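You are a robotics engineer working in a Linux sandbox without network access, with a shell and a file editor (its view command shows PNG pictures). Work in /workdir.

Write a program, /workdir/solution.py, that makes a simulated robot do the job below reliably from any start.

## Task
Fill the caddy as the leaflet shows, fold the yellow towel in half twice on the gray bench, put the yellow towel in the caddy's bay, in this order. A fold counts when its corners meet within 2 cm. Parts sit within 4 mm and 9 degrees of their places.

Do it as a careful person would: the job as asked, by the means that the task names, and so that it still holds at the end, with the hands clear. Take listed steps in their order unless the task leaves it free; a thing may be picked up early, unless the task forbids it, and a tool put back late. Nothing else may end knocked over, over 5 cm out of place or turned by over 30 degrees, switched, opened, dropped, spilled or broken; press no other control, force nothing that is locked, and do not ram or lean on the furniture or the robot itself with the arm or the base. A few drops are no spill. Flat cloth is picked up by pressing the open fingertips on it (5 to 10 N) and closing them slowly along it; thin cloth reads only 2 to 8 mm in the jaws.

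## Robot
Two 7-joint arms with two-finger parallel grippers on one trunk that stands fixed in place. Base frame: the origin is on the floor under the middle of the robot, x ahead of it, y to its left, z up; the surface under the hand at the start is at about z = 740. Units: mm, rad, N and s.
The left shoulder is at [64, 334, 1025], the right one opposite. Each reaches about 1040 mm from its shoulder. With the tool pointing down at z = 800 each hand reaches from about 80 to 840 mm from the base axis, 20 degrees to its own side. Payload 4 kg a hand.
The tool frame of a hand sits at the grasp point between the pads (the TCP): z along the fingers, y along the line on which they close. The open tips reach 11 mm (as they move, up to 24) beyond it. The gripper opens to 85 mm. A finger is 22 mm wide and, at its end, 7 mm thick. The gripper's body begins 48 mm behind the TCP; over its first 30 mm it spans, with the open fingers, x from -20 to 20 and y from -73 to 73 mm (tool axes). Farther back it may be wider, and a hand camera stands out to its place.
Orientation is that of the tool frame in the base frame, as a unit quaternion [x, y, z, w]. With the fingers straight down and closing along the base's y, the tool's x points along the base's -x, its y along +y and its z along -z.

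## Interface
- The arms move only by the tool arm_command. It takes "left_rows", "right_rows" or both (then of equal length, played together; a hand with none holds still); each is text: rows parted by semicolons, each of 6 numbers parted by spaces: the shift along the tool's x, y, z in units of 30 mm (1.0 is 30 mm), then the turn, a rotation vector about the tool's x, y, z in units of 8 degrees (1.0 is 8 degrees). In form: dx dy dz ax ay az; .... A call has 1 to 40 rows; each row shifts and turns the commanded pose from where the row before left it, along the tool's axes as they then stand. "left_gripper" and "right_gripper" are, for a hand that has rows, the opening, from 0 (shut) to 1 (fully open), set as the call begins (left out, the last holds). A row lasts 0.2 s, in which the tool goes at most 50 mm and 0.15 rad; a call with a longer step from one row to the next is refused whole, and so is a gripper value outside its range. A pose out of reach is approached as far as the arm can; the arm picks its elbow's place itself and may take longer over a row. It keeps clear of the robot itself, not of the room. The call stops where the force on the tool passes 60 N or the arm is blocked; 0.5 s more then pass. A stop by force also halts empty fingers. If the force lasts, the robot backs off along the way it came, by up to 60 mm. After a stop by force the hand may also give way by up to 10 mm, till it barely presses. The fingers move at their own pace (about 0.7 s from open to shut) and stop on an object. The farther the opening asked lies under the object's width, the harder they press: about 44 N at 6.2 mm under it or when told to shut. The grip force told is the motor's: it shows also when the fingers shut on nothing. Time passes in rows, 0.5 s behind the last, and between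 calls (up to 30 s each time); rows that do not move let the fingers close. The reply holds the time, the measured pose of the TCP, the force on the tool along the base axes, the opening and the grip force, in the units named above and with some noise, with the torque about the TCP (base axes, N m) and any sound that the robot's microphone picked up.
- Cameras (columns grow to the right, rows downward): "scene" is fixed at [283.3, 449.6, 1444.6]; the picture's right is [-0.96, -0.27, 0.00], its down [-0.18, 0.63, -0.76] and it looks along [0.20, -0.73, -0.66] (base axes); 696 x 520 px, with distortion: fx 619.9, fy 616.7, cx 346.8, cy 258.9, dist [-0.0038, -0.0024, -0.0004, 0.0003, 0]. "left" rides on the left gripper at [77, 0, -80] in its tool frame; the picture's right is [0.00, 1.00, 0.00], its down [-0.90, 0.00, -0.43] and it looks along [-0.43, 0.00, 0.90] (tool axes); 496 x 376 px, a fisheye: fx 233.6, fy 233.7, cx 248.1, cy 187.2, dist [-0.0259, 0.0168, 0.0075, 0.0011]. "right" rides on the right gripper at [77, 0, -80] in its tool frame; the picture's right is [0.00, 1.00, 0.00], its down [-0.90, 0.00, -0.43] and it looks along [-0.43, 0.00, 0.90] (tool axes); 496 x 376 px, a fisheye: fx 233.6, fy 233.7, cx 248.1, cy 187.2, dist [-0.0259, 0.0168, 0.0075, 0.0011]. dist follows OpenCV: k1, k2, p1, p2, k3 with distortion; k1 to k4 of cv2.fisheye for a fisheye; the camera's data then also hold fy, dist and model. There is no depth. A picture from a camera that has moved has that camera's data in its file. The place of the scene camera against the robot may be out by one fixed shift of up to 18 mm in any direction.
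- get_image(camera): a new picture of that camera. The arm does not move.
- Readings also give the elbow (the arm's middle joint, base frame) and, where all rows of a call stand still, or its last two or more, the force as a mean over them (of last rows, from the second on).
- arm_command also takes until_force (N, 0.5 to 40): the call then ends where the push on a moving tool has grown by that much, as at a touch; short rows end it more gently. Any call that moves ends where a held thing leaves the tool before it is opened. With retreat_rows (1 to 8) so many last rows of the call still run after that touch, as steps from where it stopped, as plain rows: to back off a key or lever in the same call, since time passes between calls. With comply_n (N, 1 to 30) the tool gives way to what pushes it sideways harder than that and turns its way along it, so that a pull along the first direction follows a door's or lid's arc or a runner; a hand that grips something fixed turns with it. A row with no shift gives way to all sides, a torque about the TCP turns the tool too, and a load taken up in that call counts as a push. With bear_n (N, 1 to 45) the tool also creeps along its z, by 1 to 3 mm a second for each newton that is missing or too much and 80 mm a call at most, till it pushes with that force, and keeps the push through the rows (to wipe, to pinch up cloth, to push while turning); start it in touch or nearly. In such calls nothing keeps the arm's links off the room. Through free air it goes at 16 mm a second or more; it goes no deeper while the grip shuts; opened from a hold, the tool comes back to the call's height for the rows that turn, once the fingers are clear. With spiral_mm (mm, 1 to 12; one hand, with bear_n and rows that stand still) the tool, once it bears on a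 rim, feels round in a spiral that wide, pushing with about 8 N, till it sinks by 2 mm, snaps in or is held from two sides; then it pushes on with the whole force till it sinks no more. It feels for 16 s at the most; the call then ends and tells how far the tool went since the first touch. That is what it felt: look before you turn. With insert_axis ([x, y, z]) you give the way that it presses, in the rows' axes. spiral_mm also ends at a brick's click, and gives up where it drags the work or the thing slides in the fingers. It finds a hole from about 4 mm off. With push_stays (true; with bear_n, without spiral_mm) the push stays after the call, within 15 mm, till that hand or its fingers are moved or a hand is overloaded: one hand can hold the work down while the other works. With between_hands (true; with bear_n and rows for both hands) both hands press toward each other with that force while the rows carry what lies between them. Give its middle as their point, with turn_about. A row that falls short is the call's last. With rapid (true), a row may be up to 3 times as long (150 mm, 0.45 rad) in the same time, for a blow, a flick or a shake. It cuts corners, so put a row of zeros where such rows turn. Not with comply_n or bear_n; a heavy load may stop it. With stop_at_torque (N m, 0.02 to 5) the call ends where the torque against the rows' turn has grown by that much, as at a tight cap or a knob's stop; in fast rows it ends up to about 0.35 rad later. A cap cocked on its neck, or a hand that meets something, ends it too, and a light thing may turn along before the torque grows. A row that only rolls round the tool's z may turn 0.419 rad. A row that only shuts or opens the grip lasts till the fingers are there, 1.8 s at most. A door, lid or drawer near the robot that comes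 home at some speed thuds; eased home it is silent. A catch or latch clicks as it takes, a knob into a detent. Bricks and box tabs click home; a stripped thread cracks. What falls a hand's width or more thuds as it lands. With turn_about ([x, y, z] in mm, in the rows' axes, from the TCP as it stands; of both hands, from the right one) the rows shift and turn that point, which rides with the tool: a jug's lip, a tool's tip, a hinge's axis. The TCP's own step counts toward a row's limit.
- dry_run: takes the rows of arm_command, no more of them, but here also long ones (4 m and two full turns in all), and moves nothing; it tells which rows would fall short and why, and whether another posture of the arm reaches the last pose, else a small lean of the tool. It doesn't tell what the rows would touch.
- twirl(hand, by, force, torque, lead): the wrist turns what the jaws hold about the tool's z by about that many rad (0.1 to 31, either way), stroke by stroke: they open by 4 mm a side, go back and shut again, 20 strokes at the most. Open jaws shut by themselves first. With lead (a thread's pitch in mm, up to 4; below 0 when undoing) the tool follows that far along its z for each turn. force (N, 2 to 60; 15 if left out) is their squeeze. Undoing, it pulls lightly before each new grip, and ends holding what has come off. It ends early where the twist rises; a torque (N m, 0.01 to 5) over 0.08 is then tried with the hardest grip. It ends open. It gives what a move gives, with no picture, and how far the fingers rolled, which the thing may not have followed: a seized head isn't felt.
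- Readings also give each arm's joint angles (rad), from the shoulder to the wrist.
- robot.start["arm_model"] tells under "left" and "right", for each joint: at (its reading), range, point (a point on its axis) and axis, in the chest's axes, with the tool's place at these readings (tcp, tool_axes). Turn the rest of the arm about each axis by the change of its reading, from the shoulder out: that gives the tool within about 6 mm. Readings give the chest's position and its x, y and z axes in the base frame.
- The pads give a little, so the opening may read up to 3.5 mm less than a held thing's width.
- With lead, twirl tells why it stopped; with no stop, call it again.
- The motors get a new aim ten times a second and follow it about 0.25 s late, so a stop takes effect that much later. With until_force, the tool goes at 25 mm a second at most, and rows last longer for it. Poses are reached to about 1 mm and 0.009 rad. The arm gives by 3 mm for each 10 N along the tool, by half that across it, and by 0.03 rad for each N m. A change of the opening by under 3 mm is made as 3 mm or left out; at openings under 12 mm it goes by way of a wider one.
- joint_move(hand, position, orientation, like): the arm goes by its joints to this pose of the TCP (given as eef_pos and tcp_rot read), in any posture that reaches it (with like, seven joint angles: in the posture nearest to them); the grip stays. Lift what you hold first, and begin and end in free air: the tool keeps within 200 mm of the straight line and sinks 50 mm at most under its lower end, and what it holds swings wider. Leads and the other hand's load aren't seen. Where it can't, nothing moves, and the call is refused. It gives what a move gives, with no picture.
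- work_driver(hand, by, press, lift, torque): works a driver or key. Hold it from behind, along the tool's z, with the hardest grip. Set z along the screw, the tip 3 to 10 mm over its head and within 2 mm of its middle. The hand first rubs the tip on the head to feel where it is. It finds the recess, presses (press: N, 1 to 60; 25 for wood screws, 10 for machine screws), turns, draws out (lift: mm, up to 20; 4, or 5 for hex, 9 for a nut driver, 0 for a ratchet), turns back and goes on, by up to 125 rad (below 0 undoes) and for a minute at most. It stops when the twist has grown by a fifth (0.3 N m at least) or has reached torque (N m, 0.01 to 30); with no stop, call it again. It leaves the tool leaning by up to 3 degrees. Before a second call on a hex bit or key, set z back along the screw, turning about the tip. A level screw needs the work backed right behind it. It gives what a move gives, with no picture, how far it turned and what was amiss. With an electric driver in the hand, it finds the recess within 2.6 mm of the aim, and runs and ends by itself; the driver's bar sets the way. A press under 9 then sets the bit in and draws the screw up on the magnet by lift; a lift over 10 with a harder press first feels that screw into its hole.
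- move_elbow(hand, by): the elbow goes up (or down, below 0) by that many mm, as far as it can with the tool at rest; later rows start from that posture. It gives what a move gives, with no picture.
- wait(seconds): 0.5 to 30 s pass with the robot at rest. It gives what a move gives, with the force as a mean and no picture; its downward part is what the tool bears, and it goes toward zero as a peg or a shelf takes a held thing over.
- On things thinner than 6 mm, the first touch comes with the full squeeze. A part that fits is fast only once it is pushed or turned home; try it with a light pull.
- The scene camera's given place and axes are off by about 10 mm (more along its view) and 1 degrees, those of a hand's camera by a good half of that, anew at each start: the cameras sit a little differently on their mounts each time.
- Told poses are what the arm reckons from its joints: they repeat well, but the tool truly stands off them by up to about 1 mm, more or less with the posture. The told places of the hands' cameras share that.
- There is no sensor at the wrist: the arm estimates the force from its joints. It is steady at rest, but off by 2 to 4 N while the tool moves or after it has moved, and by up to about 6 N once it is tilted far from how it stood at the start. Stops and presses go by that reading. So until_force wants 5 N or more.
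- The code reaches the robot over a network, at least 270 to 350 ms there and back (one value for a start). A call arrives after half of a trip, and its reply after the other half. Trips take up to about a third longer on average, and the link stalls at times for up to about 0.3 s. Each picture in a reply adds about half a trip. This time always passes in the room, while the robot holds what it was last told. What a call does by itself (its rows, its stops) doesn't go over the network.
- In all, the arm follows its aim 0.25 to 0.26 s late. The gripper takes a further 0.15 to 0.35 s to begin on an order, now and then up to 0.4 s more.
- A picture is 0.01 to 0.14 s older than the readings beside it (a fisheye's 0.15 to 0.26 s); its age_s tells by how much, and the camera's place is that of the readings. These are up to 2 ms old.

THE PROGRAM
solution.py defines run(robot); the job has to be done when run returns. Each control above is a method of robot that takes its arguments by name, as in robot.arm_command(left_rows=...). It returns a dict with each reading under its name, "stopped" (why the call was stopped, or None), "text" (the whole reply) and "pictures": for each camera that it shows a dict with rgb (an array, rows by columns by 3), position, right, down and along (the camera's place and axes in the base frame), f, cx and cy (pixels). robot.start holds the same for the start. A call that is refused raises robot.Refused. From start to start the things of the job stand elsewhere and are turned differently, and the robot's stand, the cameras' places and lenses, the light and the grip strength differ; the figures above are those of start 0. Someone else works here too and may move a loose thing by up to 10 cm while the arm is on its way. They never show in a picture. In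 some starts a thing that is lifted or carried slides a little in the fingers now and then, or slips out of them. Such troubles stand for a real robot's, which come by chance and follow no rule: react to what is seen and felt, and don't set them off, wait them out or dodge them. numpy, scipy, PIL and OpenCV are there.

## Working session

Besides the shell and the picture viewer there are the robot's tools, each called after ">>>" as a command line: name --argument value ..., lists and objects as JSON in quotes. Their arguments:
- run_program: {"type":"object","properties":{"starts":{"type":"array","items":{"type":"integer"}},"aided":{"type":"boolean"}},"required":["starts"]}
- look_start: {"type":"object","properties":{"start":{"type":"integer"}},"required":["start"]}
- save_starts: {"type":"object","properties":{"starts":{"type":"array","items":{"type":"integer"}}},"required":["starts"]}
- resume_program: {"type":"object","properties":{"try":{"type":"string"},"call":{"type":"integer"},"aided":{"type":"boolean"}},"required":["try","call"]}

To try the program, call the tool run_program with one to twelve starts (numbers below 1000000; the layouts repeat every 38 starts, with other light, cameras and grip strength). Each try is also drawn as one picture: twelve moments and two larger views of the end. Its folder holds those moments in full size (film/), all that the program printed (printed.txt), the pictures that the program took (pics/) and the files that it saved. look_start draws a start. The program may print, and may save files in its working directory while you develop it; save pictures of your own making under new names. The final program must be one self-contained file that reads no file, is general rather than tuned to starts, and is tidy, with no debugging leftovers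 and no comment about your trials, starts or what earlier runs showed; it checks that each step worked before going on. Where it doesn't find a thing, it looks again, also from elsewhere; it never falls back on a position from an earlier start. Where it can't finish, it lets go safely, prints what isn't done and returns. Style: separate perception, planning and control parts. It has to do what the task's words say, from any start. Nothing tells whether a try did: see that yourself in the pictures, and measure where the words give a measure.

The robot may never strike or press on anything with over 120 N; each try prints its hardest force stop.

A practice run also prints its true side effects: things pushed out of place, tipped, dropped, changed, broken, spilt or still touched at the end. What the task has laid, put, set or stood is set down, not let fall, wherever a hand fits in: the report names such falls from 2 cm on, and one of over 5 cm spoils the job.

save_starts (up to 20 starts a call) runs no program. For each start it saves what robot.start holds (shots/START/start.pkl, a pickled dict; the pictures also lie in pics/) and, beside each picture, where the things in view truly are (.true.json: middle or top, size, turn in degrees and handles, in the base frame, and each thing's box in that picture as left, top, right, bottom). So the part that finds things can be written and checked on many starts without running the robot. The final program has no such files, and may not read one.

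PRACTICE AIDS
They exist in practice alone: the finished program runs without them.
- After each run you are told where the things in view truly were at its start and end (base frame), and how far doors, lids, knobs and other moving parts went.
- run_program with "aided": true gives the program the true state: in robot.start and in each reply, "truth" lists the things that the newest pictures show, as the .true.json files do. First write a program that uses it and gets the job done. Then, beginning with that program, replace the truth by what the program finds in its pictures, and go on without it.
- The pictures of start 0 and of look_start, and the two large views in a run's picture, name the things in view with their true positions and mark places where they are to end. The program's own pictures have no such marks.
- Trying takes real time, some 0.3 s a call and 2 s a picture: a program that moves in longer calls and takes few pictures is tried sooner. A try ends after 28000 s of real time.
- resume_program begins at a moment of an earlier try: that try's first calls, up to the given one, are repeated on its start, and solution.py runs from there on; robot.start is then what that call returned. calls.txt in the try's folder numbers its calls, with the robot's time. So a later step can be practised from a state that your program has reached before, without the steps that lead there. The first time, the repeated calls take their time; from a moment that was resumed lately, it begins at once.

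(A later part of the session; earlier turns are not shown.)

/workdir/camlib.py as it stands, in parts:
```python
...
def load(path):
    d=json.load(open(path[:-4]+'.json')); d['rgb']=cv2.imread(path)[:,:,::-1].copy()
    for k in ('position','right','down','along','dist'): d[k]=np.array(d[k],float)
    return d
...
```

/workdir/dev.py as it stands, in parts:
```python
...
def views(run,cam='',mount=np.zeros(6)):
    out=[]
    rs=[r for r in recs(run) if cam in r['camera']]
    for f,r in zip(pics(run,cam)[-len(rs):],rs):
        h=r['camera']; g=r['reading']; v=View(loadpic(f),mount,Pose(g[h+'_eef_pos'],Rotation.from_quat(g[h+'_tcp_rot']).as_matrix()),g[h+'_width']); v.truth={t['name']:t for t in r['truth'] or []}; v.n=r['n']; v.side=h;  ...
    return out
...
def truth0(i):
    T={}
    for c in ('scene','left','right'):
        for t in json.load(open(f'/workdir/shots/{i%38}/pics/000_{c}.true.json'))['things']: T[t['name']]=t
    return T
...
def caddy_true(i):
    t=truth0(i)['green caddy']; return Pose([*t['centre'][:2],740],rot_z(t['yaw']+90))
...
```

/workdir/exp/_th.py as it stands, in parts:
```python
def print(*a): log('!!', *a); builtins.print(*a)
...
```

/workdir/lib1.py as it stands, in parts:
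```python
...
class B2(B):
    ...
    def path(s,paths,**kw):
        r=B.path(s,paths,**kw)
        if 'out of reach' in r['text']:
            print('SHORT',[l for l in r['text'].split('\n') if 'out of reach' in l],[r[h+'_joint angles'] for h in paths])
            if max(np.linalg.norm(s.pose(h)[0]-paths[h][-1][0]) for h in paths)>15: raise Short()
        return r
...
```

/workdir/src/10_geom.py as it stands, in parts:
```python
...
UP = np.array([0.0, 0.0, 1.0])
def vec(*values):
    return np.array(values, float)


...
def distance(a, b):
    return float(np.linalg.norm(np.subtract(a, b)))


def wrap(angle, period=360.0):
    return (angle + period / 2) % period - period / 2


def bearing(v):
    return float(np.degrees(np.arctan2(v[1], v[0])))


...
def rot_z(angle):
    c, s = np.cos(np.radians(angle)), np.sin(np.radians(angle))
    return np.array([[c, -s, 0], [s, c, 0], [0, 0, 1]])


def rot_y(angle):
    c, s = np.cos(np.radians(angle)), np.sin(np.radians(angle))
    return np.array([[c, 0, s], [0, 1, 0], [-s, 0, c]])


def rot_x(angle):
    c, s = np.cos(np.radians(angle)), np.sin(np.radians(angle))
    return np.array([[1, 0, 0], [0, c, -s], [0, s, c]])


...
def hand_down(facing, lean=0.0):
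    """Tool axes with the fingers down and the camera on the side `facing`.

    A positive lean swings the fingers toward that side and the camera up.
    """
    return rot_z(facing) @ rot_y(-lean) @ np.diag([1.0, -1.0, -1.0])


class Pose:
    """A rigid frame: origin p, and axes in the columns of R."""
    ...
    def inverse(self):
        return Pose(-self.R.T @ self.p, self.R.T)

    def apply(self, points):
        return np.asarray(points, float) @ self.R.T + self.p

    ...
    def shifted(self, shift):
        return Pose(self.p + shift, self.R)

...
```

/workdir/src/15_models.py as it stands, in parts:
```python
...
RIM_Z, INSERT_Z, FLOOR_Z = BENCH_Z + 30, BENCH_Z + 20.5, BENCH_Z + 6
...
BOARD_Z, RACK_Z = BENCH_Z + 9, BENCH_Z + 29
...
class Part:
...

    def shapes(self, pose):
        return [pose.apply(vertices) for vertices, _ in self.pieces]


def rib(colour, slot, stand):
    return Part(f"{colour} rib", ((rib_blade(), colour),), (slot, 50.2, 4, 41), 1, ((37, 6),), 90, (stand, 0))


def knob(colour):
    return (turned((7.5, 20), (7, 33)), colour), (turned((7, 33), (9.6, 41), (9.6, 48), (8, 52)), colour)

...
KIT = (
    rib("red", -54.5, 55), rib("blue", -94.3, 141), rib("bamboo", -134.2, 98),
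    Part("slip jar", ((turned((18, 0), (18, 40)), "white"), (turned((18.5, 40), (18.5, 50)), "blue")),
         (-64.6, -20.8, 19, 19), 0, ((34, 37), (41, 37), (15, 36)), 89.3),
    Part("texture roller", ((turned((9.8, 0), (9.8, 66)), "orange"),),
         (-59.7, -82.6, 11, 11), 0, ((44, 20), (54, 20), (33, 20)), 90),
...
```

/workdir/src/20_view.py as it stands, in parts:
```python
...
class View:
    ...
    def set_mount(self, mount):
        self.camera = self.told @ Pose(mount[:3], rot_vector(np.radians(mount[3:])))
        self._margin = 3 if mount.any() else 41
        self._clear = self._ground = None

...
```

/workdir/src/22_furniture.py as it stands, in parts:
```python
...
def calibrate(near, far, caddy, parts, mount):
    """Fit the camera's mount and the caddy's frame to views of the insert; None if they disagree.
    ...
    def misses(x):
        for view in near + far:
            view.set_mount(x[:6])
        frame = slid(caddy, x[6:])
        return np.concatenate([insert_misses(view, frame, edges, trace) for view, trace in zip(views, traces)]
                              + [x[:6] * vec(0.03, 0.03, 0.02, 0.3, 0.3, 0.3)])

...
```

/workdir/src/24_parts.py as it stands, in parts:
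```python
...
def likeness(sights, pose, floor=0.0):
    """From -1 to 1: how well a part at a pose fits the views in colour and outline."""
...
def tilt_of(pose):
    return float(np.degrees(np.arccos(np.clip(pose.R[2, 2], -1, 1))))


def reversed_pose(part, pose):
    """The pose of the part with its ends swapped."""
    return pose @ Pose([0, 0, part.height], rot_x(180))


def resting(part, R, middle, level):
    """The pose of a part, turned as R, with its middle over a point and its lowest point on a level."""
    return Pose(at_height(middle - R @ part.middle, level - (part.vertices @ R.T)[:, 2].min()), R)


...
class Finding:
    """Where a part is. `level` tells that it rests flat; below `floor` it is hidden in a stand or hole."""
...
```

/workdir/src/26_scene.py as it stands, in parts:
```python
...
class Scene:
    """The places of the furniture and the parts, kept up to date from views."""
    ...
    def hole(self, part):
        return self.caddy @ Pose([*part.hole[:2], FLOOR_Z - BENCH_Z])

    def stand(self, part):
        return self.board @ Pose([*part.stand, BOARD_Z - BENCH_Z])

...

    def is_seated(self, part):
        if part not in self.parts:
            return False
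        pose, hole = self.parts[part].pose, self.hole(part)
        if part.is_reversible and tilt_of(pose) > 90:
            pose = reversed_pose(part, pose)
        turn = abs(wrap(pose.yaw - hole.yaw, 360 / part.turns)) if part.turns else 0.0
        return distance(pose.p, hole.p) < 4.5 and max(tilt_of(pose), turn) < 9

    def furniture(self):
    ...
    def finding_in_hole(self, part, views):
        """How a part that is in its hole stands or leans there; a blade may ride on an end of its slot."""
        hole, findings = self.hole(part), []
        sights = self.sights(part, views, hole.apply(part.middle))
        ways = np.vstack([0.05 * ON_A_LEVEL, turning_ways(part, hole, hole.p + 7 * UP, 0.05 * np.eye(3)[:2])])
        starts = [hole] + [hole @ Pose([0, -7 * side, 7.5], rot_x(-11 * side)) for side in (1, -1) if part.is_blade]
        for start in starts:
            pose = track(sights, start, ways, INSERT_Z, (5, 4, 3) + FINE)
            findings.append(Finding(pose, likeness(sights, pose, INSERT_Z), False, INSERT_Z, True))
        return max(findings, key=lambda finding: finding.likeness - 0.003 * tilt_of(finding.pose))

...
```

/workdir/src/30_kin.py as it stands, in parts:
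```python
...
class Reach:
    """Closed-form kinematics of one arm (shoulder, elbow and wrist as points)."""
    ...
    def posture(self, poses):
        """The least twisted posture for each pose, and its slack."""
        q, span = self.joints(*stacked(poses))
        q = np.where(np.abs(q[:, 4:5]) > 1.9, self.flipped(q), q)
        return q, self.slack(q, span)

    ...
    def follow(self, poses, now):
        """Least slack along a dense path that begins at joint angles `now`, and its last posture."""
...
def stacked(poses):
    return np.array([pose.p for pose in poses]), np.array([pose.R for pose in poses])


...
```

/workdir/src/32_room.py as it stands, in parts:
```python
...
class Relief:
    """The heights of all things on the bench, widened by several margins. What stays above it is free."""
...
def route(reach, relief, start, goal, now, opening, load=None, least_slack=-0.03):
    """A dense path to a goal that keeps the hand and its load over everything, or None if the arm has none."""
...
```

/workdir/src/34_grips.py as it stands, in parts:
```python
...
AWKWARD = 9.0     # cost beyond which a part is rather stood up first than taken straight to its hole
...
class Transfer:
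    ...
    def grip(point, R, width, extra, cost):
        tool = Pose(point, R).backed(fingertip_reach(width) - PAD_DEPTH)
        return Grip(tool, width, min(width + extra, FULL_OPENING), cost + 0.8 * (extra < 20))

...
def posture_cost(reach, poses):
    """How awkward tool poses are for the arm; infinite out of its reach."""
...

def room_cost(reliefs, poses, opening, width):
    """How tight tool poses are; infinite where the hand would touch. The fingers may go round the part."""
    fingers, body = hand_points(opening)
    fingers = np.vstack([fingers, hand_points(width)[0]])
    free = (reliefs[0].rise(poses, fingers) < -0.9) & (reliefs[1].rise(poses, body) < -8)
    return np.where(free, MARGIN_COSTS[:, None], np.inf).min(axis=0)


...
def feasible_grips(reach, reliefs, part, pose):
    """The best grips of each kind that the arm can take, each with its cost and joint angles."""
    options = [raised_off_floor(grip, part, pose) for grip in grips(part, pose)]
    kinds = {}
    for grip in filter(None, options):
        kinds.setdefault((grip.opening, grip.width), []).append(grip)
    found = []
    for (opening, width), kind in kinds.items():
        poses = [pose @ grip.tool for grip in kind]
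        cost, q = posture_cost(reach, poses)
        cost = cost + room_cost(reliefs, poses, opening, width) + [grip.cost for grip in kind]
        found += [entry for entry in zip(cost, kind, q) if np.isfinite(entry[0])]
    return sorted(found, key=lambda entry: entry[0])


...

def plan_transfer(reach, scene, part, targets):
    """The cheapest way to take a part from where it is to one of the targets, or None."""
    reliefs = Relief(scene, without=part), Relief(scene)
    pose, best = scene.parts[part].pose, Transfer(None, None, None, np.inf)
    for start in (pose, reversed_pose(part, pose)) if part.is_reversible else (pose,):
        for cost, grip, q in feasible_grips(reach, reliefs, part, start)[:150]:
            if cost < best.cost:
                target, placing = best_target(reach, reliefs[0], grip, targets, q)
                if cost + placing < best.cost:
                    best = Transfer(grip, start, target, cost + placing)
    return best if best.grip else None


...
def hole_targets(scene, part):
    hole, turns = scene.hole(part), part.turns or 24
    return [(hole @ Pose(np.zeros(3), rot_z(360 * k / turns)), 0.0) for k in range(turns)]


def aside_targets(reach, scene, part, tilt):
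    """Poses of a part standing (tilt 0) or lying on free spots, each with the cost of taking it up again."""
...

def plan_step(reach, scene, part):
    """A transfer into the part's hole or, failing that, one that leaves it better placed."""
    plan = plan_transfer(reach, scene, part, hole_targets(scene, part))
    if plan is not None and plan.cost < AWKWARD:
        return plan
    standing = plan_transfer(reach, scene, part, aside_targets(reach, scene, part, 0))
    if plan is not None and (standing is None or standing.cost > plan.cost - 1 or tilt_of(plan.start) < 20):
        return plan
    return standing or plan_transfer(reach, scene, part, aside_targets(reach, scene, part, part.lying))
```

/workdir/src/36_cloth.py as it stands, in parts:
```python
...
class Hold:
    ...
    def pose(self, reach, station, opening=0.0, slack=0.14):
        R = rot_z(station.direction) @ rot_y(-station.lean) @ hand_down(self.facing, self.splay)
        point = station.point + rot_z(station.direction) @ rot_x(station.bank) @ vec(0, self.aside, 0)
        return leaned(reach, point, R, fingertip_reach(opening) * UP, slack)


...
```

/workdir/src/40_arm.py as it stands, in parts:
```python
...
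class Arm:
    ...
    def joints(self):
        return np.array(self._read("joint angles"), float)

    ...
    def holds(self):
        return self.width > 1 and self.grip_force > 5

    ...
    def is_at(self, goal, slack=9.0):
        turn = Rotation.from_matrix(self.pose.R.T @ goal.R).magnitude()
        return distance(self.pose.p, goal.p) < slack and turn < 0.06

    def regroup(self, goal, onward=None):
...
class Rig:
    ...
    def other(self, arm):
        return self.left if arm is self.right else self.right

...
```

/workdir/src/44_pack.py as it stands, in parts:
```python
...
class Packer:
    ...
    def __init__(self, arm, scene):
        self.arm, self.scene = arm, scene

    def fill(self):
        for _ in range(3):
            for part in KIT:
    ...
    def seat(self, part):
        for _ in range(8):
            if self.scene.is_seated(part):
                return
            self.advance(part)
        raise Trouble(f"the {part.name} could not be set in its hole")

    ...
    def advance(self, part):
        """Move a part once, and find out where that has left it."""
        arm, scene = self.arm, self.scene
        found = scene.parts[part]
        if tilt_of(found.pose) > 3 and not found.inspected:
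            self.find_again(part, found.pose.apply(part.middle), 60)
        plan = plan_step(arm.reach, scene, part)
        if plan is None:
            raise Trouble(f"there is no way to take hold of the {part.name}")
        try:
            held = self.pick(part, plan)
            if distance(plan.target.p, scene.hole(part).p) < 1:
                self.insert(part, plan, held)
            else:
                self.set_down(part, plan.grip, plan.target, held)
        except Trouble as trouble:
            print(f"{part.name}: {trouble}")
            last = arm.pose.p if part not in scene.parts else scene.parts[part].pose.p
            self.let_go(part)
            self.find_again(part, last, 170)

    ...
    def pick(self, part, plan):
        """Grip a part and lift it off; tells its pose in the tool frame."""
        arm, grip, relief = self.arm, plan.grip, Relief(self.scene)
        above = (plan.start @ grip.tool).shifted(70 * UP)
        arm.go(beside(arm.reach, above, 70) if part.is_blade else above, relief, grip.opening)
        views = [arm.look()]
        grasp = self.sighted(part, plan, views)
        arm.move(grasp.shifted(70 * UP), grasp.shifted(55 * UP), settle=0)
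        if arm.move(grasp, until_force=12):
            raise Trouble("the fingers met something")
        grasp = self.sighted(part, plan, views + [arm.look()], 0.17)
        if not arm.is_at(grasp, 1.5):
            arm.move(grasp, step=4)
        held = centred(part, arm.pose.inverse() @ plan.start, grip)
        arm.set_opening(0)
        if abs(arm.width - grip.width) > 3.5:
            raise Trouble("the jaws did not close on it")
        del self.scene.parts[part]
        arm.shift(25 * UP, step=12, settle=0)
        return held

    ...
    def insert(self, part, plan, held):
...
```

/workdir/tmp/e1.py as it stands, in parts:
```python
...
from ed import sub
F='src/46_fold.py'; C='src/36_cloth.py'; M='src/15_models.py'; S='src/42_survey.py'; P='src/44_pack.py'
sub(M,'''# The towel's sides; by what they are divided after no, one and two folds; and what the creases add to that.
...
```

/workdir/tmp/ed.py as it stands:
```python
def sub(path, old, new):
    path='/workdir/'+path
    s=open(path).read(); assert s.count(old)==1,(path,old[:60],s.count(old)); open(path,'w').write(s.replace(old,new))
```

```bash
cd /workdir && cat dev.py | head -70; cat tmp/mock.py | head -60; ls tmp
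```

```text
import glob,pickle,json,sys,os
_src=''.join(open(f).read() for f in sorted(glob.glob('/workdir/src/[0-8]*.py')))
exec(compile(_src,'src','exec'))
np.set_printoptions(precision=1,suppress=True,linewidth=170)
def loadpic(path):
    d=json.load(open(path[:-4]+'.json')); d['rgb']=cv2.imread(path)[:,:,::-1].copy(); return d
def pics(run,cam=''):
    fs=sorted(glob.glob(f'/workdir/runs/{run}/pics/*{cam}.png'),key=lambda x:int(x.split('/')[-1].split('_')[0]))
    return [f for f in fs if not f.split('/')[-1].startswith('000')]
def views(run,cam='',mount=np.zeros(6)):
    out=[]
    rs=[r for r in recs(run) if cam in r['camera']]
    for f,r in zip(pics(run,cam)[-len(rs):],rs):
        h=r['camera']; g=r['reading']; v=View(loadpic(f),mount,Pose(g[h+'_eef_pos'],Rotation.from_quat(g[h+'_tcp_rot']).as_matrix()),g[h+'_width']); v.truth={t['name']:t for t in r['truth'] or []}; v.n=r['n']; v.side=h; out.append(v)
    return out
def u8(a): return np.clip(a,0,255).astype(np.uint8)
def recs(run): return pickle.load(open(f'/workdir/runs/{run}/rec.pkl','rb'))
def truth0(i):
    T={}
    for c in ('scene','left','right'):
        for t in json.load(open(f'/workdir/shots/{i%38}/pics/000_{c}.true.json'))['things']: T[t['name']]=t
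    return T
def plane(v,P,x0,x1,y0,y1,res,z=0):
    X,Y=np.meshgrid(np.arange(x1,x0,-res),np.arange(y1,y0,-res),indexing='ij')
    m=v.project(P.apply(np.stack([X,Y,0*X+z],-1))).astype(np.float32)
    return u8(cv2.remap(v.rgb,m[...,0],m[...,1],cv2.INTER_CUBIC))
def show(ims,cols,scale=1,labels=None,path='/workdir/tmp/m.png'):
    h=max(i.shape[0] for i in ims); w=max(i.shape[1] for i in ims); rows=-(-len(ims)//cols)
    M=np.zeros((rows*h,cols*w,3),np.uint8)
    for k,i in enumerate(ims):
        i=u8(i)
        if i.ndim==2: i=np.dstack([i]*3)
        M[k//cols*h:k//cols*h+i.shape[0],k%cols*w:k%cols*w+i.shape[1]]=i[:,:,::-1]
    M=cv2.resize(M,None,fx=scale,fy=scale,interpolation=cv2.INTER_AREA if scale<1 else cv2.INTER_CUBIC)
    for k,l in enumerate(labels or []): cv2.putText(M,str(l),(int(k%cols*w*scale)+3,int(k//cols*h*scale)+13),0,0.45,(0,255,255),1)
    cv2.imwrite(path,M)
def caddy_true(i):
    t=truth0(i)['green caddy']; return Pose([*t['centre'][:2],740],rot_z(t['yaw']+90))
def true_pose(part,t):
    R=rot_z(t['yaw']+90)
    return Pose(np.array(t['centre'])-R@part.middle*[1,1,0]-[0,0,t['centre'][2]-t['foot_top_z'][0]],R)
def draw(v,part,pose,im,k=1,o=(0,0),col=(0,255,0)):
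    for vert,c in part.pieces:
        h=cv2.convexHull(((v.project(pose.apply(vert))-o+0.5)*k-0.5).astype(np.float32)); cv2.polylines(im,[np.round(h*16).astype(np.int32)],True,col,1,cv2.LINE_AA,4)
def crop(v,part,pose,half=40,k=3,more=()):
    c=np.round(v.project(pose.apply(part.middle))).astype(int)-half
    im=cv2.warpAffine(u8(v.rgb),np.float32([[k,0,(0.5-c[0])*k-0.5],[0,k,(0.5-c[1])*k-0.5]]),(2*half*k,2*half*k),flags=cv2.INTER_CUBIC)
    draw(v,part,pose,im,k,c)
    for p in more: draw(v,part,p,im,k,c,(255,0,255))
    return im
PART={p.name:p for p in KIT}
def scene_of(st):
    M=pickle.load(open('/workdir/tmp/mounts.pkl','rb')); m,cp,cR=M[st]; C=Pose(cp,cR); vs=views(f'011_start{st}','right',m)[:4]
    be=find_bench(vs); L=find_leaflet(vs,C) or Pose([be[0]+570,be[2]+690,740])
    return Scene(be,C,find_board(vs,C),L),vs
import re
def mount_of(run):
    for l in open(f'/workdir/runs/{run}/log.txt'):
        if l.startswith('> mount'): return np.array(eval(l[8:]))
def events(run,pat):
    out=[];last=None
    for l in open(f'/workdir/runs/{run}/log.txt'):
        m=re.match(r'#(\d+) img',l)
        if m: last=int(m.group(1))
        if re.search(pat,l): out.append((last,l.strip()))
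    return out
def bench_true(i):
    T=truth0(i)
    if 'gray bench' not in T:
        return (345.,1125.,-860.,520.)
import sys; sys.path.insert(0,'/workdir')
from dev import *
def segd(a,b,c,d):
    s=np.linspace(0,1,12)[:,None]; return np.linalg.norm((a+(b-a)*s)[:,None]-(c+(d-c)*s)[None],axis=2).min()
def links(reach,pose):
    w=pose.p-reach.hand*pose.R[:,2]; t=w-reach.shoulder; d=min(np.linalg.norm(t),734.9); al=unit(t)
    rise=np.arccos((reach.upper**2+d*d-reach.fore**2)/(2*reach.upper*d)); e=reach.shoulder+reach.upper*(np.cos(rise)*al+np.sin(rise)*unit(UP-al*al[2]))
    return [(reach.shoulder,e,55),(e,w,50),(w,pose.backed(110).p,46),(pose.backed(110).p,pose.p,20),(pose.apply(vec(40,0,-105)),pose.apply(vec(80,0,-105)),22)]
class Fake(Outline):
    def __init__(s,corners):
        c=np.array(corners); b=np.vstack([np.linspace(p,q,int(distance(p,q)/1.5),endpoint=False) for p,q in zip(c,np.roll(c,-1,0))])
        Outline.__init__(s,b,[])
        assert s.area>0
def rect(c,d,l,w): return Fake([c+rot_z(d)@vec(a*l/2,b*w/2,0) for a,b in ((1,1),(-1,1),(-1,-1),(1,-1))])
class MRig(Rig):
    def __init__(s,st):
        class R: pass
        R.start=st; s.robot=R; s.reading=dict(st); s.left,s.right=Arm(s,'left'),Arm(s,'right'); s.tag=''; s.stats={}
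        for a in (s.left,s.right): s.put(a,PARKED[a.side],a.reach.posture([PARKED[a.side]])[0][0]); s.reading[a.side+'_finger_force']=40; s.reading[a.side+'_width']=3
    def put(s,a,p,q):
        s.reading.update({a.side+'_eef_pos':p.p,a.side+'_tcp_rot':Rotation.from_matrix(p.R).as_quat(),a.side+'_joint angles':q,a.side+'_elbow':[0,0,2000]}); a.aim=p
    def play(s,paths,opening=None,settle=1,**o):
        st=s.stats.setdefault(s.tag,[9,999,0,0]); n=len(next(iter(paths.values()))); st[3]+=0.2*(n+settle)+1
        if o.get('until_force')==6: n=max(1,n//2)
        for k in range(n):
            for a,path in paths.items():
                sl,q=a.reach.follow([path[k]],a.joints); old=st[0]; st[0]=min(st[0],sl); s.put(a,path[k],q)
                if sl<0<=old: print('  SLACK',s.tag,sys._getframe(2).f_code.co_name,sys._getframe(3).f_code.co_name,a.side,k,n,path[k].p,path[k].R[:,2],round(path[k].yaw),q)
                if 'bear_n' in o: st[2]=max(st[2],np.degrees(np.arccos(-path[k].R[2,2])))
            oc=st[1]
            if k%2==0: st[1]=min(st[1],min(segd(a,b,c,d)-r-r2 for a,b,r in links(s.left.reach,s.left.aim) for c,d,r2 in links(s.right.reach,s.right.aim)))
            if st[1]<10<=oc: print('  CLEAR',s.tag,sys._getframe(2).f_code.co_name,k,n,s.left.aim.p,s.left.aim.R[:,2],s.right.aim.p,s.right.aim.R[:,2])
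Arm.look=lambda s:None
def regroup(s,goal,onward=None): print('REGROUP',s.side,s.rig.tag); s.rig.put(s,goal,s.reach.posture([goal])[0][0])
Arm.regroup=regroup
Q=[]
LL=[]
import dev; dev.hanging_tip=lambda v,top,b: top-vec(20,10,LL.pop()); dev.find_towel=lambda *a: Q.pop(0)()
def sim(i,swap=False):
    rig=MRig(pickle.load(open(f'shots/{i}/start.pkl','rb'))); be=bench_true(i); C=caddy_true(i)
    if i==21: be=(395,1175,-810,570)
    if i==24: be=(245,1025,-910,470)
    sc=Scene(be,C,Pose([500,-700,740]),Pose([be[0]+570,be[2]+690,740])); F=Folder(rig,sc); S=F.site
    A,B=TOWEL[::-1] if not swap else TOWEL
    tw=at_height(truth0(i)['yellow towel']['centre'],740)
    rig.tag='fetch'; Q[:]=[lambda:rect(tw,30,150,150)]; F.fetch()
    for tag,shape in (('openR',[S.at(330,60),S.at(240,210),S.at(110,200),S.at(170,70)]),('openL',[S.at(330,160),S.at(240,410),S.at(110,200),S.at(170,170)])):
        rig.tag=tag; F.rest(F.left); Q[:]=[lambda:Fake([S.at(290,390),S.at(80,180),S.at(290,0)])]; LL[:]=[380,300]
        F.open_out(Fake(shape))
    H=dev.hem_pinches
    for k in range(3):
        dev.hem_pinches=lambda p: [list(H(p))[k]]
        rig.tag='relay'+'NRF'[k]; Q[:]=[lambda:0]*9; Q[0]=lambda:rect(F.place,0,A,B); F.rest(F.left); o=F.look(F.place,400,3); F.lay_anew(o.panel(0))
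    dev.hem_pinches=H
    for tag,d,l,w in (('fold1',0,A,B),('fold2',28,B,A/2),('stow',0,B/2,A/2),('end',-90,B/2,A/2)):
        rig.tag=tag; Q[0]=lambda:rect(F.place,d,l,w); F.advance()
    print(i,S.corner[:2].round(),' '.join(f'{k} {v[0]:.2f}/{v[1]:.0f}/{v[2]:.0f}' for k,v in rig.stats.items()), [round(v[3]) for v in rig.stats.values()] if i==3 else '')
for f in [0]:
    dev.watch_caddy=lambda *a:0
    for i in eval(sys.argv[1]): sim(i,len(sys.argv)>2)
a.png
a.py
a1.py
a2.py
a3.py
b.png
col.py
cs.py
e1.py
ed.py
geo.py
grip.py
h2.txt
h3.txt
h4.txt
hem.py
hull.py
lf.py
log.txt
m.png
mock.py
mounts.pkl
mv.py
names.py
o1.txt
o2.txt
st.py
t10.py
t11.py
t2.py
t20.py
t3.py
t4.py
t5.py
t6.py
t7.py
t8.py
t9.py
t_fur.py
t_kin.py
top.py
trace.py
trials
v1.py
v2.py
v3.py
v4.py
v5.py
zoom.py
```

```bash
cd /workdir && cat src/10_geom.py | sed -n 1,106p; cat > tmp/r9.py <<'E'
import sys; sys.path.insert(0,'/workdir')
from dev import *
st=pickle.load(open('shots/9/start.pkl','rb'))
reach=Reach(st['arm_model']['right'],np.array(st['chest position'],float))
np.set_printoptions(precision=2)
for z in (796.6,828,870,900,1040):
    g=Pose([458.2,-310.1,z],hand_down(40,60)); print(z,*reach.posture([g]), g.R[:,2], g.p-reach.hand*g.R[:,2]-reach.shoulder)
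s=Pose([377.9,-376.6,792.6],hand_down(87,-30)); print(reach.posture([s]))
E
python3 tmp/r9.py; ls runs/045_start9
```

```text
# ============================================================================
# Geometry helpers (mm; angles in degrees unless they are joint angles)
# ============================================================================

UP = np.array([0.0, 0.0, 1.0])


def vec(*values):
    return np.array(values, float)


def unit(v):
    v = np.asarray(v, float)
    return v / (np.linalg.norm(v, axis=-1, keepdims=True) + 1e-12)


def distance(a, b):
    return float(np.linalg.norm(np.subtract(a, b)))


def wrap(angle, period=360.0):
    return (angle + period / 2) % period - period / 2


def bearing(v):
    return float(np.degrees(np.arctan2(v[1], v[0])))


def heading(angle):
    return vec(np.cos(np.radians(angle)), np.sin(np.radians(angle)), 0.0)


def at_height(point, z):
    return vec(point[0], point[1], z)


def rot_z(angle):
    c, s = np.cos(np.radians(angle)), np.sin(np.radians(angle))
    return np.array([[c, -s, 0], [s, c, 0], [0, 0, 1]])


def rot_y(angle):
    c, s = np.cos(np.radians(angle)), np.sin(np.radians(angle))
    return np.array([[c, 0, s], [0, 1, 0], [-s, 0, c]])


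def rot_x(angle):
    c, s = np.cos(np.radians(angle)), np.sin(np.radians(angle))
    return np.array([[1, 0, 0], [0, c, -s], [0, s, c]])


def rot_vector(v):
    """Rotation matrix of a rotation vector in rad."""
    return cv2.Rodrigues(np.asarray(v, float))[0]


def swing_between(a, b):
    """The shortest rotation vector that turns one unit vector into another."""
    axis = np.cross(a, b)
    return unit(axis) * np.arctan2(np.linalg.norm(axis), a @ b)


def hand_down(facing, lean=0.0):
    """Tool axes with the fingers down and the camera on the side `facing`.

    A positive lean swings the fingers toward that side and the camera up.
    """
    return rot_z(facing) @ rot_y(-lean) @ np.diag([1.0, -1.0, -1.0])


class Pose:
    """A rigid frame: origin p, and axes in the columns of R."""

    def __init__(self, p, R=None):
        self.p = np.array(p, float)
        self.R = np.eye(3) if R is None else np.array(R, float)

    def __matmul__(self, other):
        return Pose(self.p + self.R @ other.p, self.R @ other.R)

    def inverse(self):
        return Pose(-self.R.T @ self.p, self.R.T)

    def apply(self, points):
        return np.asarray(points, float) @ self.R.T + self.p

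    def local(self, points):
        return (np.asarray(points, float) - self.p) @ self.R

    def shifted(self, shift):
        return Pose(self.p + shift, self.R)

    def turned(self, R, about):
        return Pose(about + R @ (self.p - about), R @ self.R)

    def at_height(self, z):
        return Pose(at_height(self.p, z), self.R)

    def backed(self, length):
        return Pose(self.p - length * self.R[:, 2], self.R)

    @property
    def yaw(self):
        return bearing(self.R[:, 0])


796.6 [[-0.67  1.02  0.    2.49  1.19 -1.16  0.39]] [0.04] [ 0.66  0.56 -0.5 ] [ 193.07 -152.29  -73.45]
828 [[-0.67  0.9  -0.    2.51  1.23 -1.12  0.3 ]] [0.02] [ 0.66  0.56 -0.5 ] [ 193.07 -152.29  -42.05]
870 [[-0.67  0.73  0.    2.52 -1.84  1.07 -3.01]] [-0.21] [ 0.66  0.56 -0.5 ] [ 193.07 -152.29   -0.05]
900 [[-0.67  0.61 -0.    2.52 -1.77  1.04  3.13]] [-0.32] [ 0.66  0.56 -0.5 ] [ 193.07 -152.29   29.95]
1040 [[-0.67  0.12  0.    2.35 -1.37  1.04  2.37]] [0.18] [ 0.66  0.56 -0.5 ] [ 193.07 -152.29  169.95]
(array([[0.32, 0.64, 0.  , 2.2 , 0.83, 0.68, 0.44]]), array([0.33]))
calls.txt
film
film.png
log.txt
pics
printed.txt
rec.pkl
scene.pkl
solution.py
trace.pkl
```

```bash
cd /workdir && cat tmp/ed.py && python3 - <<'E'
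import sys; sys.path.insert(0,'tmp')
from ed import sub
# slim parts, seats
sub('src/15_models.py','''    @property
    def is_reversible(self):''','''    @property
    def is_slim(self):
        return self.holds[0][1] < 15

    @property
    def is_reversible(self):''')
sub('src/15_models.py','''    def shapes(self, pose):
        return [pose.apply(vertices) for vertices, _ in self.pieces]
''','''    def shapes(self, pose):
        return [pose.apply(vertices) for vertices, _ in self.pieces]

    def askew(self):
        """Poses in its hole besides the upright one: a blade may ride on an end of its slot, a stick lean on the rim."""
        if self.is_blade:
            return [Pose([0, -7 * side, 7.5], rot_x(-11 * side)) for side in (1, -1)]
        return [Pose(rot_z(turn) @ vec(-1, 0, 0.5), rot_z(turn) @ rot_y(7.8) @ rot_z(-turn))
                for turn in range(0, 360, 10) if self.is_slim]
''')
sub('src/26_scene.py','''        """How a part that is in its hole stands or leans there; a blade may ride on an end of its slot."""''','''        """How a part that is in its hole stands or leans there."""''')
sub('src/26_scene.py','''        starts = [hole] + [hole @ Pose([0, -7 * side, 7.5], rot_x(-11 * side)) for side in (1, -1) if part.is_blade]
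        for start in starts:
''','''        askew = sorted((hole @ pose for pose in part.askew()), key=lambda pose: -likeness(sights, pose, INSERT_Z))
        for start in [hole] + askew[:3]:
''')
E
cat > tmp/b1.py <<'E'
import sys; sys.path.insert(0,'/workdir')
from dev import *
def load_scene(run):
    d=pickle.load(open(f'/workdir/runs/{run}/scene.pkl','rb')); return Scene(d['bench'],*[Pose(*f) for f in d['frames']]),d['mount']
run='045_start26'
sc,m=load_scene(run)
print(m)
vs=views(run,'right',np.zeros(6))
far=vs[:4]
# calibrate from the run's pictures
print([v.n for v in vs[:20]])
E
python3 tmp/b1.py; grep -n "img\|STEP\|caddy" runs/045_start26/log.txt | head -30
```

```text
def sub(path, old, new):
    path='/workdir/'+path
    s=open(path).read(); assert s.count(old)==1,(path,old[:60],s.count(old)); open(path,'w').write(s.replace(old,new))
[0. 0. 0. 0. 0. 0.]
[3, 5, 7, 9, 11, 14, 25, 27, 29, 31, 33, 36, 40, 46, 48, 50, 53, 57, 63, 65]
3:#3 img right
5:#5 img right
7:#7 img right
9:#9 img right
11:#11 img right
13:!! STEP fetch #11 t26.9
16:#14 img right
29:#25 img right
31:#27 img right
33:#29 img right
35:#31 img right
46:#33 img right
50:#36 img right
56:#40 img right
58:> caddy True [484.81, -244.64] -9.69 [486.0, -245.0, 755.0] -10.0
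65:#46 img right
67:#48 img right
72:#50 img right
76:#53 img right
82:#57 img right
84:> caddy True [484.77, -244.95] -9.84 [486.0, -245.0, 755.0] -10.0
91:#63 img right
93:#65 img right
98:#67 img right
102:#70 img right
108:#74 img right
110:> caddy True [484.77, -244.95] -9.84 [486.0, -245.0, 755.0] -10.0
117:#80 img right
119:#82 img right
124:#84 img right
```

```bash
cd /workdir && cat >> dev.py <<'E'
def load_scene(run):
    d=pickle.load(open(f'/workdir/runs/{run}/scene.pkl','rb')); return Scene(d['bench'],*[Pose(*f) for f in d['frames']]),d['mount']
E
cat > tmp/b1.py <<'E'
import sys; sys.path.insert(0,'/workdir')
from dev import *
import time
run='045_start26'
sc,m=load_scene(run)
V={v.n:v for v in views(run,'right',np.zeros(6))}
m,sc.caddy=calibrate([V[n] for n in (25,27,29,31)],[V[n] for n in (3,5,7,9)],sc.caddy,KIT,m); print(m,sc.caddy.p,sc.caddy.yaw)
for v in V.values(): v.set_mount(m)
sc.caddy=Pose([485.17,-245.18,740],rot_z(-9.36))
for p in KIT[:-1]: sc.parts[p]=Finding(sc.hole(p),1,False)
b=KIT[-1]
for ns in ((227,229),(233,235,237)):
    t=time.time(); f=sc.finding_in_hole(b,[V[n] for n in ns]); print(f.likeness,tilt_of(f.pose),f.pose.apply(b.middle),f.pose.p-sc.hole(b).p,time.time()-t)
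E
python3 tmp/b1.py
```

```text
[ 2.6  3.   1.2 -0.1  0.8  0.1] [ 485.4 -245.   740. ] -9.401372630519225
0.48975866798383855 7.54182950815335 [ 390.5 -280.9  815.9] [-0.9  0.   0.5] 0.3568706512451172
0.43327158184556713 7.509585911089744 [ 390.5 -280.9  815.9] [-0.9 -0.1  0.5] 0.5450081825256348
```

```bash
cd /workdir && python3 - <<'E'
import sys; sys.path.insert(0,'tmp')
from ed import sub
sub('src/26_scene.py','''    def is_seated(self, part):
        if part not in self.parts:
            return False
        pose, hole = self.parts[part].pose, self.hole(part)
        if part.is_reversible and tilt_of(pose) > 90:
            pose = reversed_pose(part, pose)
        turn = abs(wrap(pose.yaw - hole.yaw, 360 / part.turns)) if part.turns else 0.0
        return distance(pose.p, hole.p) < 4.5 and max(tilt_of(pose), turn) < 9
''','''    def is_seated(self, part, sway=12.0):
        """Does a part stand in its hole, with its middle no more than `sway` out of the upright?"""
        if part not in self.parts:
            return False
        pose, hole = self.parts[part].pose, self.hole(part)
        if part.is_reversible and tilt_of(pose) > 90:
            pose = reversed_pose(part, pose)
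        turn = abs(wrap(pose.yaw - hole.yaw, 360 / part.turns)) if part.turns else 0.0
        return (distance(pose.p, hole.p) < 4.5 and max(tilt_of(pose), turn) < 9
                and distance(pose.apply(part.middle), hole.apply(part.middle)) < sway)
''')
sub('src/44_pack.py','''        for _ in range(8):
            if self.scene.is_seated(part):
                return
''','''        for sway in (5, 5, 5, 5, 12, 12, 12, 12, 12):
            if self.scene.is_seated(part, sway):
                return
''')
sub('src/44_pack.py','''        self.arm, self.scene = arm, scene

    def fill''','''        self.arm, self.scene = arm, scene
        self.misses = []  # the grasps that have led to trouble

    def fill''')
sub('src/44_pack.py','plan = plan_step(arm.reach, scene, part)','plan = plan_step(arm.reach, scene, part, self.misses)')
sub('src/44_pack.py','''            print(f"{part.name}: {trouble}")
''','''            print(f"{part.name}: {trouble}")
            self.misses.append(plan.start @ plan.grip.tool)
''')
sub('src/44_pack.py','if part.is_blade else above, relief','if part.is_slim else above, relief')
sub('src/34_grips.py','''def room_cost(''','''def approach_cost(reach, poses):
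    """The same for tool poses that the hand comes down to."""
    cost, q = posture_cost(reach, poses)
    p, R = stacked(poses)
    for lift in (50, 100):
        elbow = reach.joints(p + lift * UP, R)[0][:, 3]
        cost[reach.limit[3] - np.abs(elbow) < 0.07] = np.inf
    return cost, q


def room_cost(''')
sub('src/34_grips.py','''        cost, q = posture_cost(reach, poses)
        cost = cost + room_cost(reliefs''','''        cost, q = approach_cost(reach, poses)
        cost = cost + room_cost(reliefs''')
sub('src/34_grips.py','''    cost, q = posture_cost(reach, poses)
    cost = cost + 0.25''','''    cost, q = approach_cost(reach, poses)
    cost = cost + 0.25''')
sub('src/34_grips.py','''def plan_transfer(reach, scene, part, targets):
    """The cheapest way to take a part from where it is to one of the targets, or None."""''','''def plan_transfer(reach, scene, part, misses, targets):
    """The cheapest way to take a part to one of the targets, or None. Grasps like those that missed cost more."""''')
sub('src/34_grips.py','''            if cost < best.cost:
                target, placing''','''            cost += 3 * sum((start @ grip.tool).is_near(miss, 30, 0.4) for miss in misses)
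            if cost < best.cost:
                target, placing''')
sub('src/34_grips.py','''def plan_step(reach, scene, part):
    """A transfer into the part's hole or, failing that, one that leaves it better placed."""
    plan = plan_transfer(reach, scene, part, hole_targets(scene, part))
    if plan is not None and plan.cost < AWKWARD:
        return plan
    standing = plan_transfer(reach, scene, part, aside_targets(reach, scene, part, 0))
    if plan is not None and (standing is None or standing.cost > plan.cost - 1 or tilt_of(plan.start) < 20):
        return plan
    return standing or plan_transfer(reach, scene, part, aside_targets(reach, scene, part, part.lying))
''','''def plan_step(reach, scene, part, misses):
    """A transfer into the part's hole or, failing that, one that leaves it better placed."""
    transfer_to = partial(plan_transfer, reach, scene, part, misses)
    plan = transfer_to(hole_targets(scene, part))
    if plan is not None and plan.cost < AWKWARD:
        return plan
    standing = transfer_to(aside_targets(reach, scene, part, 0))
    if plan is not None and (standing is None or standing.cost > plan.cost - 1 or tilt_of(plan.start) < 20):
        return plan
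    return standing or transfer_to(aside_targets(reach, scene, part, part.lying))
''')
sub('src/10_geom.py','''    @property
    def yaw(self):''','''    def is_near(self, other, gap, turn):
        """Is it within so many mm and rad of another pose?"""
        return distance(self.p, other.p) < gap and Rotation.from_matrix(self.R.T @ other.R).magnitude() < turn

    @property
    def yaw(self):''')
sub('src/40_arm.py','''        turn = Rotation.from_matrix(self.pose.R.T @ goal.R).magnitude()
        return distance(self.pose.p, goal.p) < slack and turn < 0.06
''','''        return self.pose.is_near(goal, slack, 0.06)
''')
E
cat > tmp/pl.py <<'E'
# plan every part of every layout offline (true poses), check the routes
import sys; sys.path.insert(0,'/workdir')
from dev import *
import time
def true_part(part,t):
    print(t)
T=truth0(9); print(T['texture roller']); print(truth0(26)['square stamp']); print([k for k in T]); print([ (k,T[k]) for k in T if 'board' in k])
E
python3 tmp/pl.py; ls tmp/t*.py; head -30 tmp/t20.py
```

```text
{'name': 'texture roller', 'centre': [377.0, -394.0, 750.0], 'size': [20.0, 20.0, 66.0], 'yaw': -3.0, 'tilt': 90, 'foot_top_z': [738.0, 762.0], 'box': [292, 90, 328, 105]}
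{'name': 'square stamp', 'centre': [649.0, -384.0, 751.0], 'size': [22.0, 22.0, 52.0], 'yaw': -172.0, 'tilt': 93, 'foot_top_z': [738.0, 763.0], 'box': [267, 218, 291, 232]}
['green caddy', 'bamboo rib', 'blue rib', 'red rib', 'slip jar', 'texture roller', 'round stamp', 'square stamp', 'slip brush', 'yellow towel', 'gray bench', "caddy's bay", 'drying board', 'throwing kit leaflet']
[('drying board', {'name': 'drying board', 'centre': [508.0, -514.0, 754.0], 'size': [160.0, 330.0, 29.0], 'yaw': -91.0, 'tilt': 0, 'foot_top_z': [740.0, 769.0], 'box': [203, 77, 295, 229]})]
tmp/t10.py
tmp/t11.py
tmp/t2.py
tmp/t20.py
tmp/t3.py
tmp/t4.py
tmp/t5.py
tmp/t6.py
tmp/t7.py
tmp/t8.py
tmp/t9.py
tmp/t_fur.py
tmp/t_kin.py
tmp/top.py
tmp/trace.py
import sys; sys.path.insert(0,'/workdir')
from dev import *
for i in range(38):
    T=truth0(i); b=T['gray bench']['top']; c=T['green caddy']; C=caddy_true(i)
    cs=C.apply(box_corners(-156,156,-106,106,0,0)); lf=[t for n,t in T.items() if 'leaf' in n or 'instr' in n]
    tw=T['yellow towel']
    print(i,'x0',round(b[0]-390),'yL',round(b[1]+690),'caddy',C.p[:2].round(),round(wrap(C.yaw)),'left',cs[:,1].max().round(),'room',round(b[1]+690-cs[:,1].max()),'bay',C.apply(BAY_MIDDLE)[:2].round(),'tw',np.round(tw['centre'][:2]), [ (np.round(t.get('centre',t.get('top'))[:2]),t.get('yaw')) for t in lf])
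print(truth0(0)['yellow towel']); print(truth0(0).keys())
st=pickle.load(open('shots/0/start.pkl','rb')); print(st['arm_model']['left']['range'])
```

```bash
cd /workdir && cat > tmp/pl.py <<'E'
# plan every part of every layout offline (true poses), check the routes
import sys; sys.path.insert(0,'/workdir')
from dev import *
import time
def scene_true(i):
    T=truth0(i); b=T['gray bench']['top']; be=(b[0]-390,b[0]+390,b[1]-690,b[1]+690); C=caddy_true(i)
    d=T['drying board']; r=np.array(T['bamboo rib']['centre']); B=Pose([*d['centre'][:2],740],rot_z(bearing(r-d['centre'])))
    sc=Scene(be,C,B,Pose([be[0]+570,be[2]+690,740]))
    return sc,T
def sim(i,only,flip):
    sc,T=scene_true(i); st=pickle.load(open(f'shots/{i}/start.pkl','rb')); reach=Reach(st['arm_model']['right'],np.array(st['chest position'],float))
    for p in KIT:
        t=T[p.name]
        if p.stand: sc.parts[p]=Finding(sc.stand(p),1,True,RACK_Z)
        else:
            c=np.array(t['centre']); lev=740 if t['foot_top_z'][0]<745 else 749
            R=rot_z(t['yaw']+90) if t['tilt']<10 else rot_z(t['yaw']+flip)@rot_y(p.lying)
            sc.parts[p]=Finding(resting(p,R,c,lev),1,True)
    out=[]
    for p in KIT:
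        if only and T[p.name]['tilt']<10: sc.parts[p]=Finding(sc.hole(p),1,False); continue
        for k in range(5):
            pl=plan_step(reach,sc,p,[])
            if pl is None: out.append(f'{p.name} NONE'); break
            g,t=pl.start@pl.grip.tool,pl.target@pl.grip.tool; q=reach.posture([g])[0][0]
            del sc.parts[p]
            r=route(reach,Relief(sc),g.shifted(25*UP),t.shifted(32*UP),q,pl.grip.width,pl.grip.tool.inverse().apply(p.vertices))
            sl=None if r is None else round(reach.follow(r,q)[0],2)
            sc.parts[p]=Finding(pl.target,1,True)
            if sl is None or sl<0.03 or pl.cost>3.5: out.append(f'{p.name} c{pl.cost:.1f} s{sl}')
            if sc.is_seated(p): break
    print(i,flip,out,flush=True)
for i in eval(sys.argv[1]):
    for flip in eval(sys.argv[3]): sim(i,int(sys.argv[2]),flip)
E
time python3 tmp/pl.py "[9,25,27,31,35,2,19,20,22,18,32,26,28,30,34]" 1 "(0,90,180,270)"
```

```text
9 0 ['slip jar c5.0 sNone', 'texture roller c8.1 s0.13']
9 90 ['slip jar c5.3 sNone', 'texture roller c7.6 s0.12']
9 180 ['slip jar c4.5 s0.24', 'texture roller c8.1 s0.13']
9 270 ['slip jar c6.1 s0.29', 'texture roller c7.6 s0.12']
25 0 ['slip jar c5.8 s0.58']
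25 90 ['slip jar c4.3 sNone']
25 180 ['slip jar c4.4 s0.46']
25 270 ['slip jar c5.8 s0.65']
27 0 ['slip jar c5.4 s0.27']
27 90 ['slip jar c6.1 sNone']
27 180 ['slip jar c7.5 s0.17']
27 270 ['slip jar c5.1 sNone']
31 0 ['slip jar c6.3 s0.36']
31 90 ['slip jar c5.3 sNone']
31 180 ['slip jar c5.2 s0.51']
31 270 ['slip jar c4.5 sNone']
35 0 ['slip jar c5.7 sNone']
35 90 ['slip jar c5.8 s0.62']
35 180 ['slip jar c5.5 s0.14']
35 270 ['slip jar c5.0 sNone']
2 0 ['texture roller c5.5 s0.64']
2 90 ['texture roller c5.7 s0.67']
2 180 ['texture roller c5.5 s0.64']
2 270 ['texture roller c5.7 s0.67']
19 0 ['texture roller c5.3 s-0.01']
19 90 ['texture roller c5.5 s0.55']
19 180 ['texture roller c5.3 s-0.01']
19 270 ['texture roller c5.5 s0.55']
20 0 ['texture roller c6.1 s0.63']
20 90 ['texture roller c6.1 s0.6']
20 180 ['texture roller c6.1 s0.63']
20 270 ['texture roller c6.1 s0.6']
22 0 ['texture roller c6.4 s0.08']
22 90 ['texture roller c5.7 s0.61']
22 180 ['texture roller c6.4 s0.08']
22 270 ['texture roller c5.7 s0.61']
18 0 ['round stamp c8.4 s0.05']
18 90 ['round stamp c11.7 s0.2']
18 180 ['round stamp c7.3 s0.28']
18 270 ['round stamp c7.0 s0.28']
32 0 ['round stamp c4.8 sNone']
32 90 ['round stamp c4.6 sNone']
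32 180 ['round stamp c5.5 s0.2']
32 270 ['round stamp c4.7 sNone']
26 0 ['square stamp c6.6 s0.39']
26 90 ['square stamp c4.5 s0.46']
26 180 ['square stamp c5.9 sNone']
26 270 ['square stamp c4.2 s0.18']
28 0 ['square stamp c7.6 sNone']
28 90 ['square stamp c5.1 s0.58']
28 180 ['square stamp c3.8 s0.5']
28 270 ['square stamp c6.6 s0.35']
30 0 ['square stamp c4.3 sNone']
30 90 ['square stamp c4.4 sNone']
30 180 ['square stamp c4.4 sNone']
30 270 ['square stamp c5.4 s0.45']
34 0 ['square stamp c6.3 sNone']
34 90 ['square stamp c6.5 s0.32']
34 180 ['square stamp c5.1 sNone']
34 270 ['square stamp c8.0 s0.31']
real	1m6.293s
user	1m4.647s
sys	0m1.759s
```

```bash
cd /workdir && sed -i "s|out.append(f'{p.name} c{pl.cost:.1f} s{sl}')|out.append(f'{p.name} c{pl.cost:.1f} s{sl}'+(f' q0{q} q1{reach.posture([t])[0][0]} {g.p} {t.p}' if sl is None else ''))|" tmp/pl.py && python3 tmp/pl.py "[9,27,32,30]" 1 "(0,90,180,270)" | grep None
```

```text
9 0 ['slip jar c5.0 sNone q0[-0.5  1.2  0.   0.8  0.2  1.5  0.5] q1[-0.9  1.2  0.   1.8  1.  -1.1 -0.2] [ 562.9 -645.1  769.6] [ 608.9 -686.   778.1]', 'texture roller c8.1 s0.13']
9 90 ['slip jar c5.3 sNone q0[-0.3  0.8  0.   2.  -1.2 -0.5  0. ] q1[-0.4  1.   0.   1.8 -0.9  1.2 -0.4] [ 545.9 -630.6  773.2] [ 459.5 -253.3  786.9]', 'texture roller c7.6 s0.12']
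27 90 ['slip jar c6.1 sNone q0[-0.5  0.8  0.   1.7  0.7  0.8  1.8] q1[-1.3  1.1  0.   2.   1.  -1.2  0. ] [ 410.6 -701.7  773.3] [ 457.4 -743.5  778.1]']
27 270 ['slip jar c5.1 sNone q0[-1.   1.1  0.   1.  -0.2  1.4 -0.4] q1[-1.   1.1  0.   2.2  0.5 -1.3  0.1] [ 411.9 -735.7  769.3] [ 462.7 -742.6  786. ]']
32 0 ['round stamp c4.8 sNone q0[-0.7  1.2  0.   0.7  0.1  1.6  0.1] q1[-0.7  1.1 -0.   2.   0.2 -1.2  0. ] [ 452.8 -711.3  768. ] [ 590.4 -729.   782.8]']
32 90 ['round stamp c4.6 sNone q0[-0.4  1.   0.   1.6  0.8  1.   0.8] q1[-0.7  1.   0.   2.   0.2 -0.9 -0. ] [ 448.3 -683.5  767.4] [ 590.7 -729.2  784.8]']
32 270 ['round stamp c4.7 sNone q0[-1.1  1.   0.   1.3 -0.5  1.2 -0.8] q1[-0.7  1.1 -0.   2.   0.2 -1.1 -0. ] [ 426.2 -717.7  767.8] [ 590.5 -729.   783.8]']
30 0 ['square stamp c4.3 sNone q0[0.1 1.  0.  1.5 0.9 0.9 0.9] q1[-1.   0.9 -0.   2.   0.5 -0.8 -0.1] [ 609.2 -481.   767.3] [ 504.7 -791.2  786.2]']
30 90 ['square stamp c4.4 sNone q0[-0.5  0.8  0.   2.1  0.9 -0.5 -0.3] q1[-0.1  1.  -0.   1.5  0.9  1.3  0.5] [ 590.  -503.8  767.3] [ 460.8 -614.7  795.2]']
30 180 ['square stamp c4.4 sNone q0[-0.6  1.2 -0.   0.8 -0.4  1.5 -0.8] q1[-1.   1.   0.   2.   0.5 -0.9 -0.1] [ 612.8 -522.1  767.8] [ 504.4 -791.   785.2]']
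```

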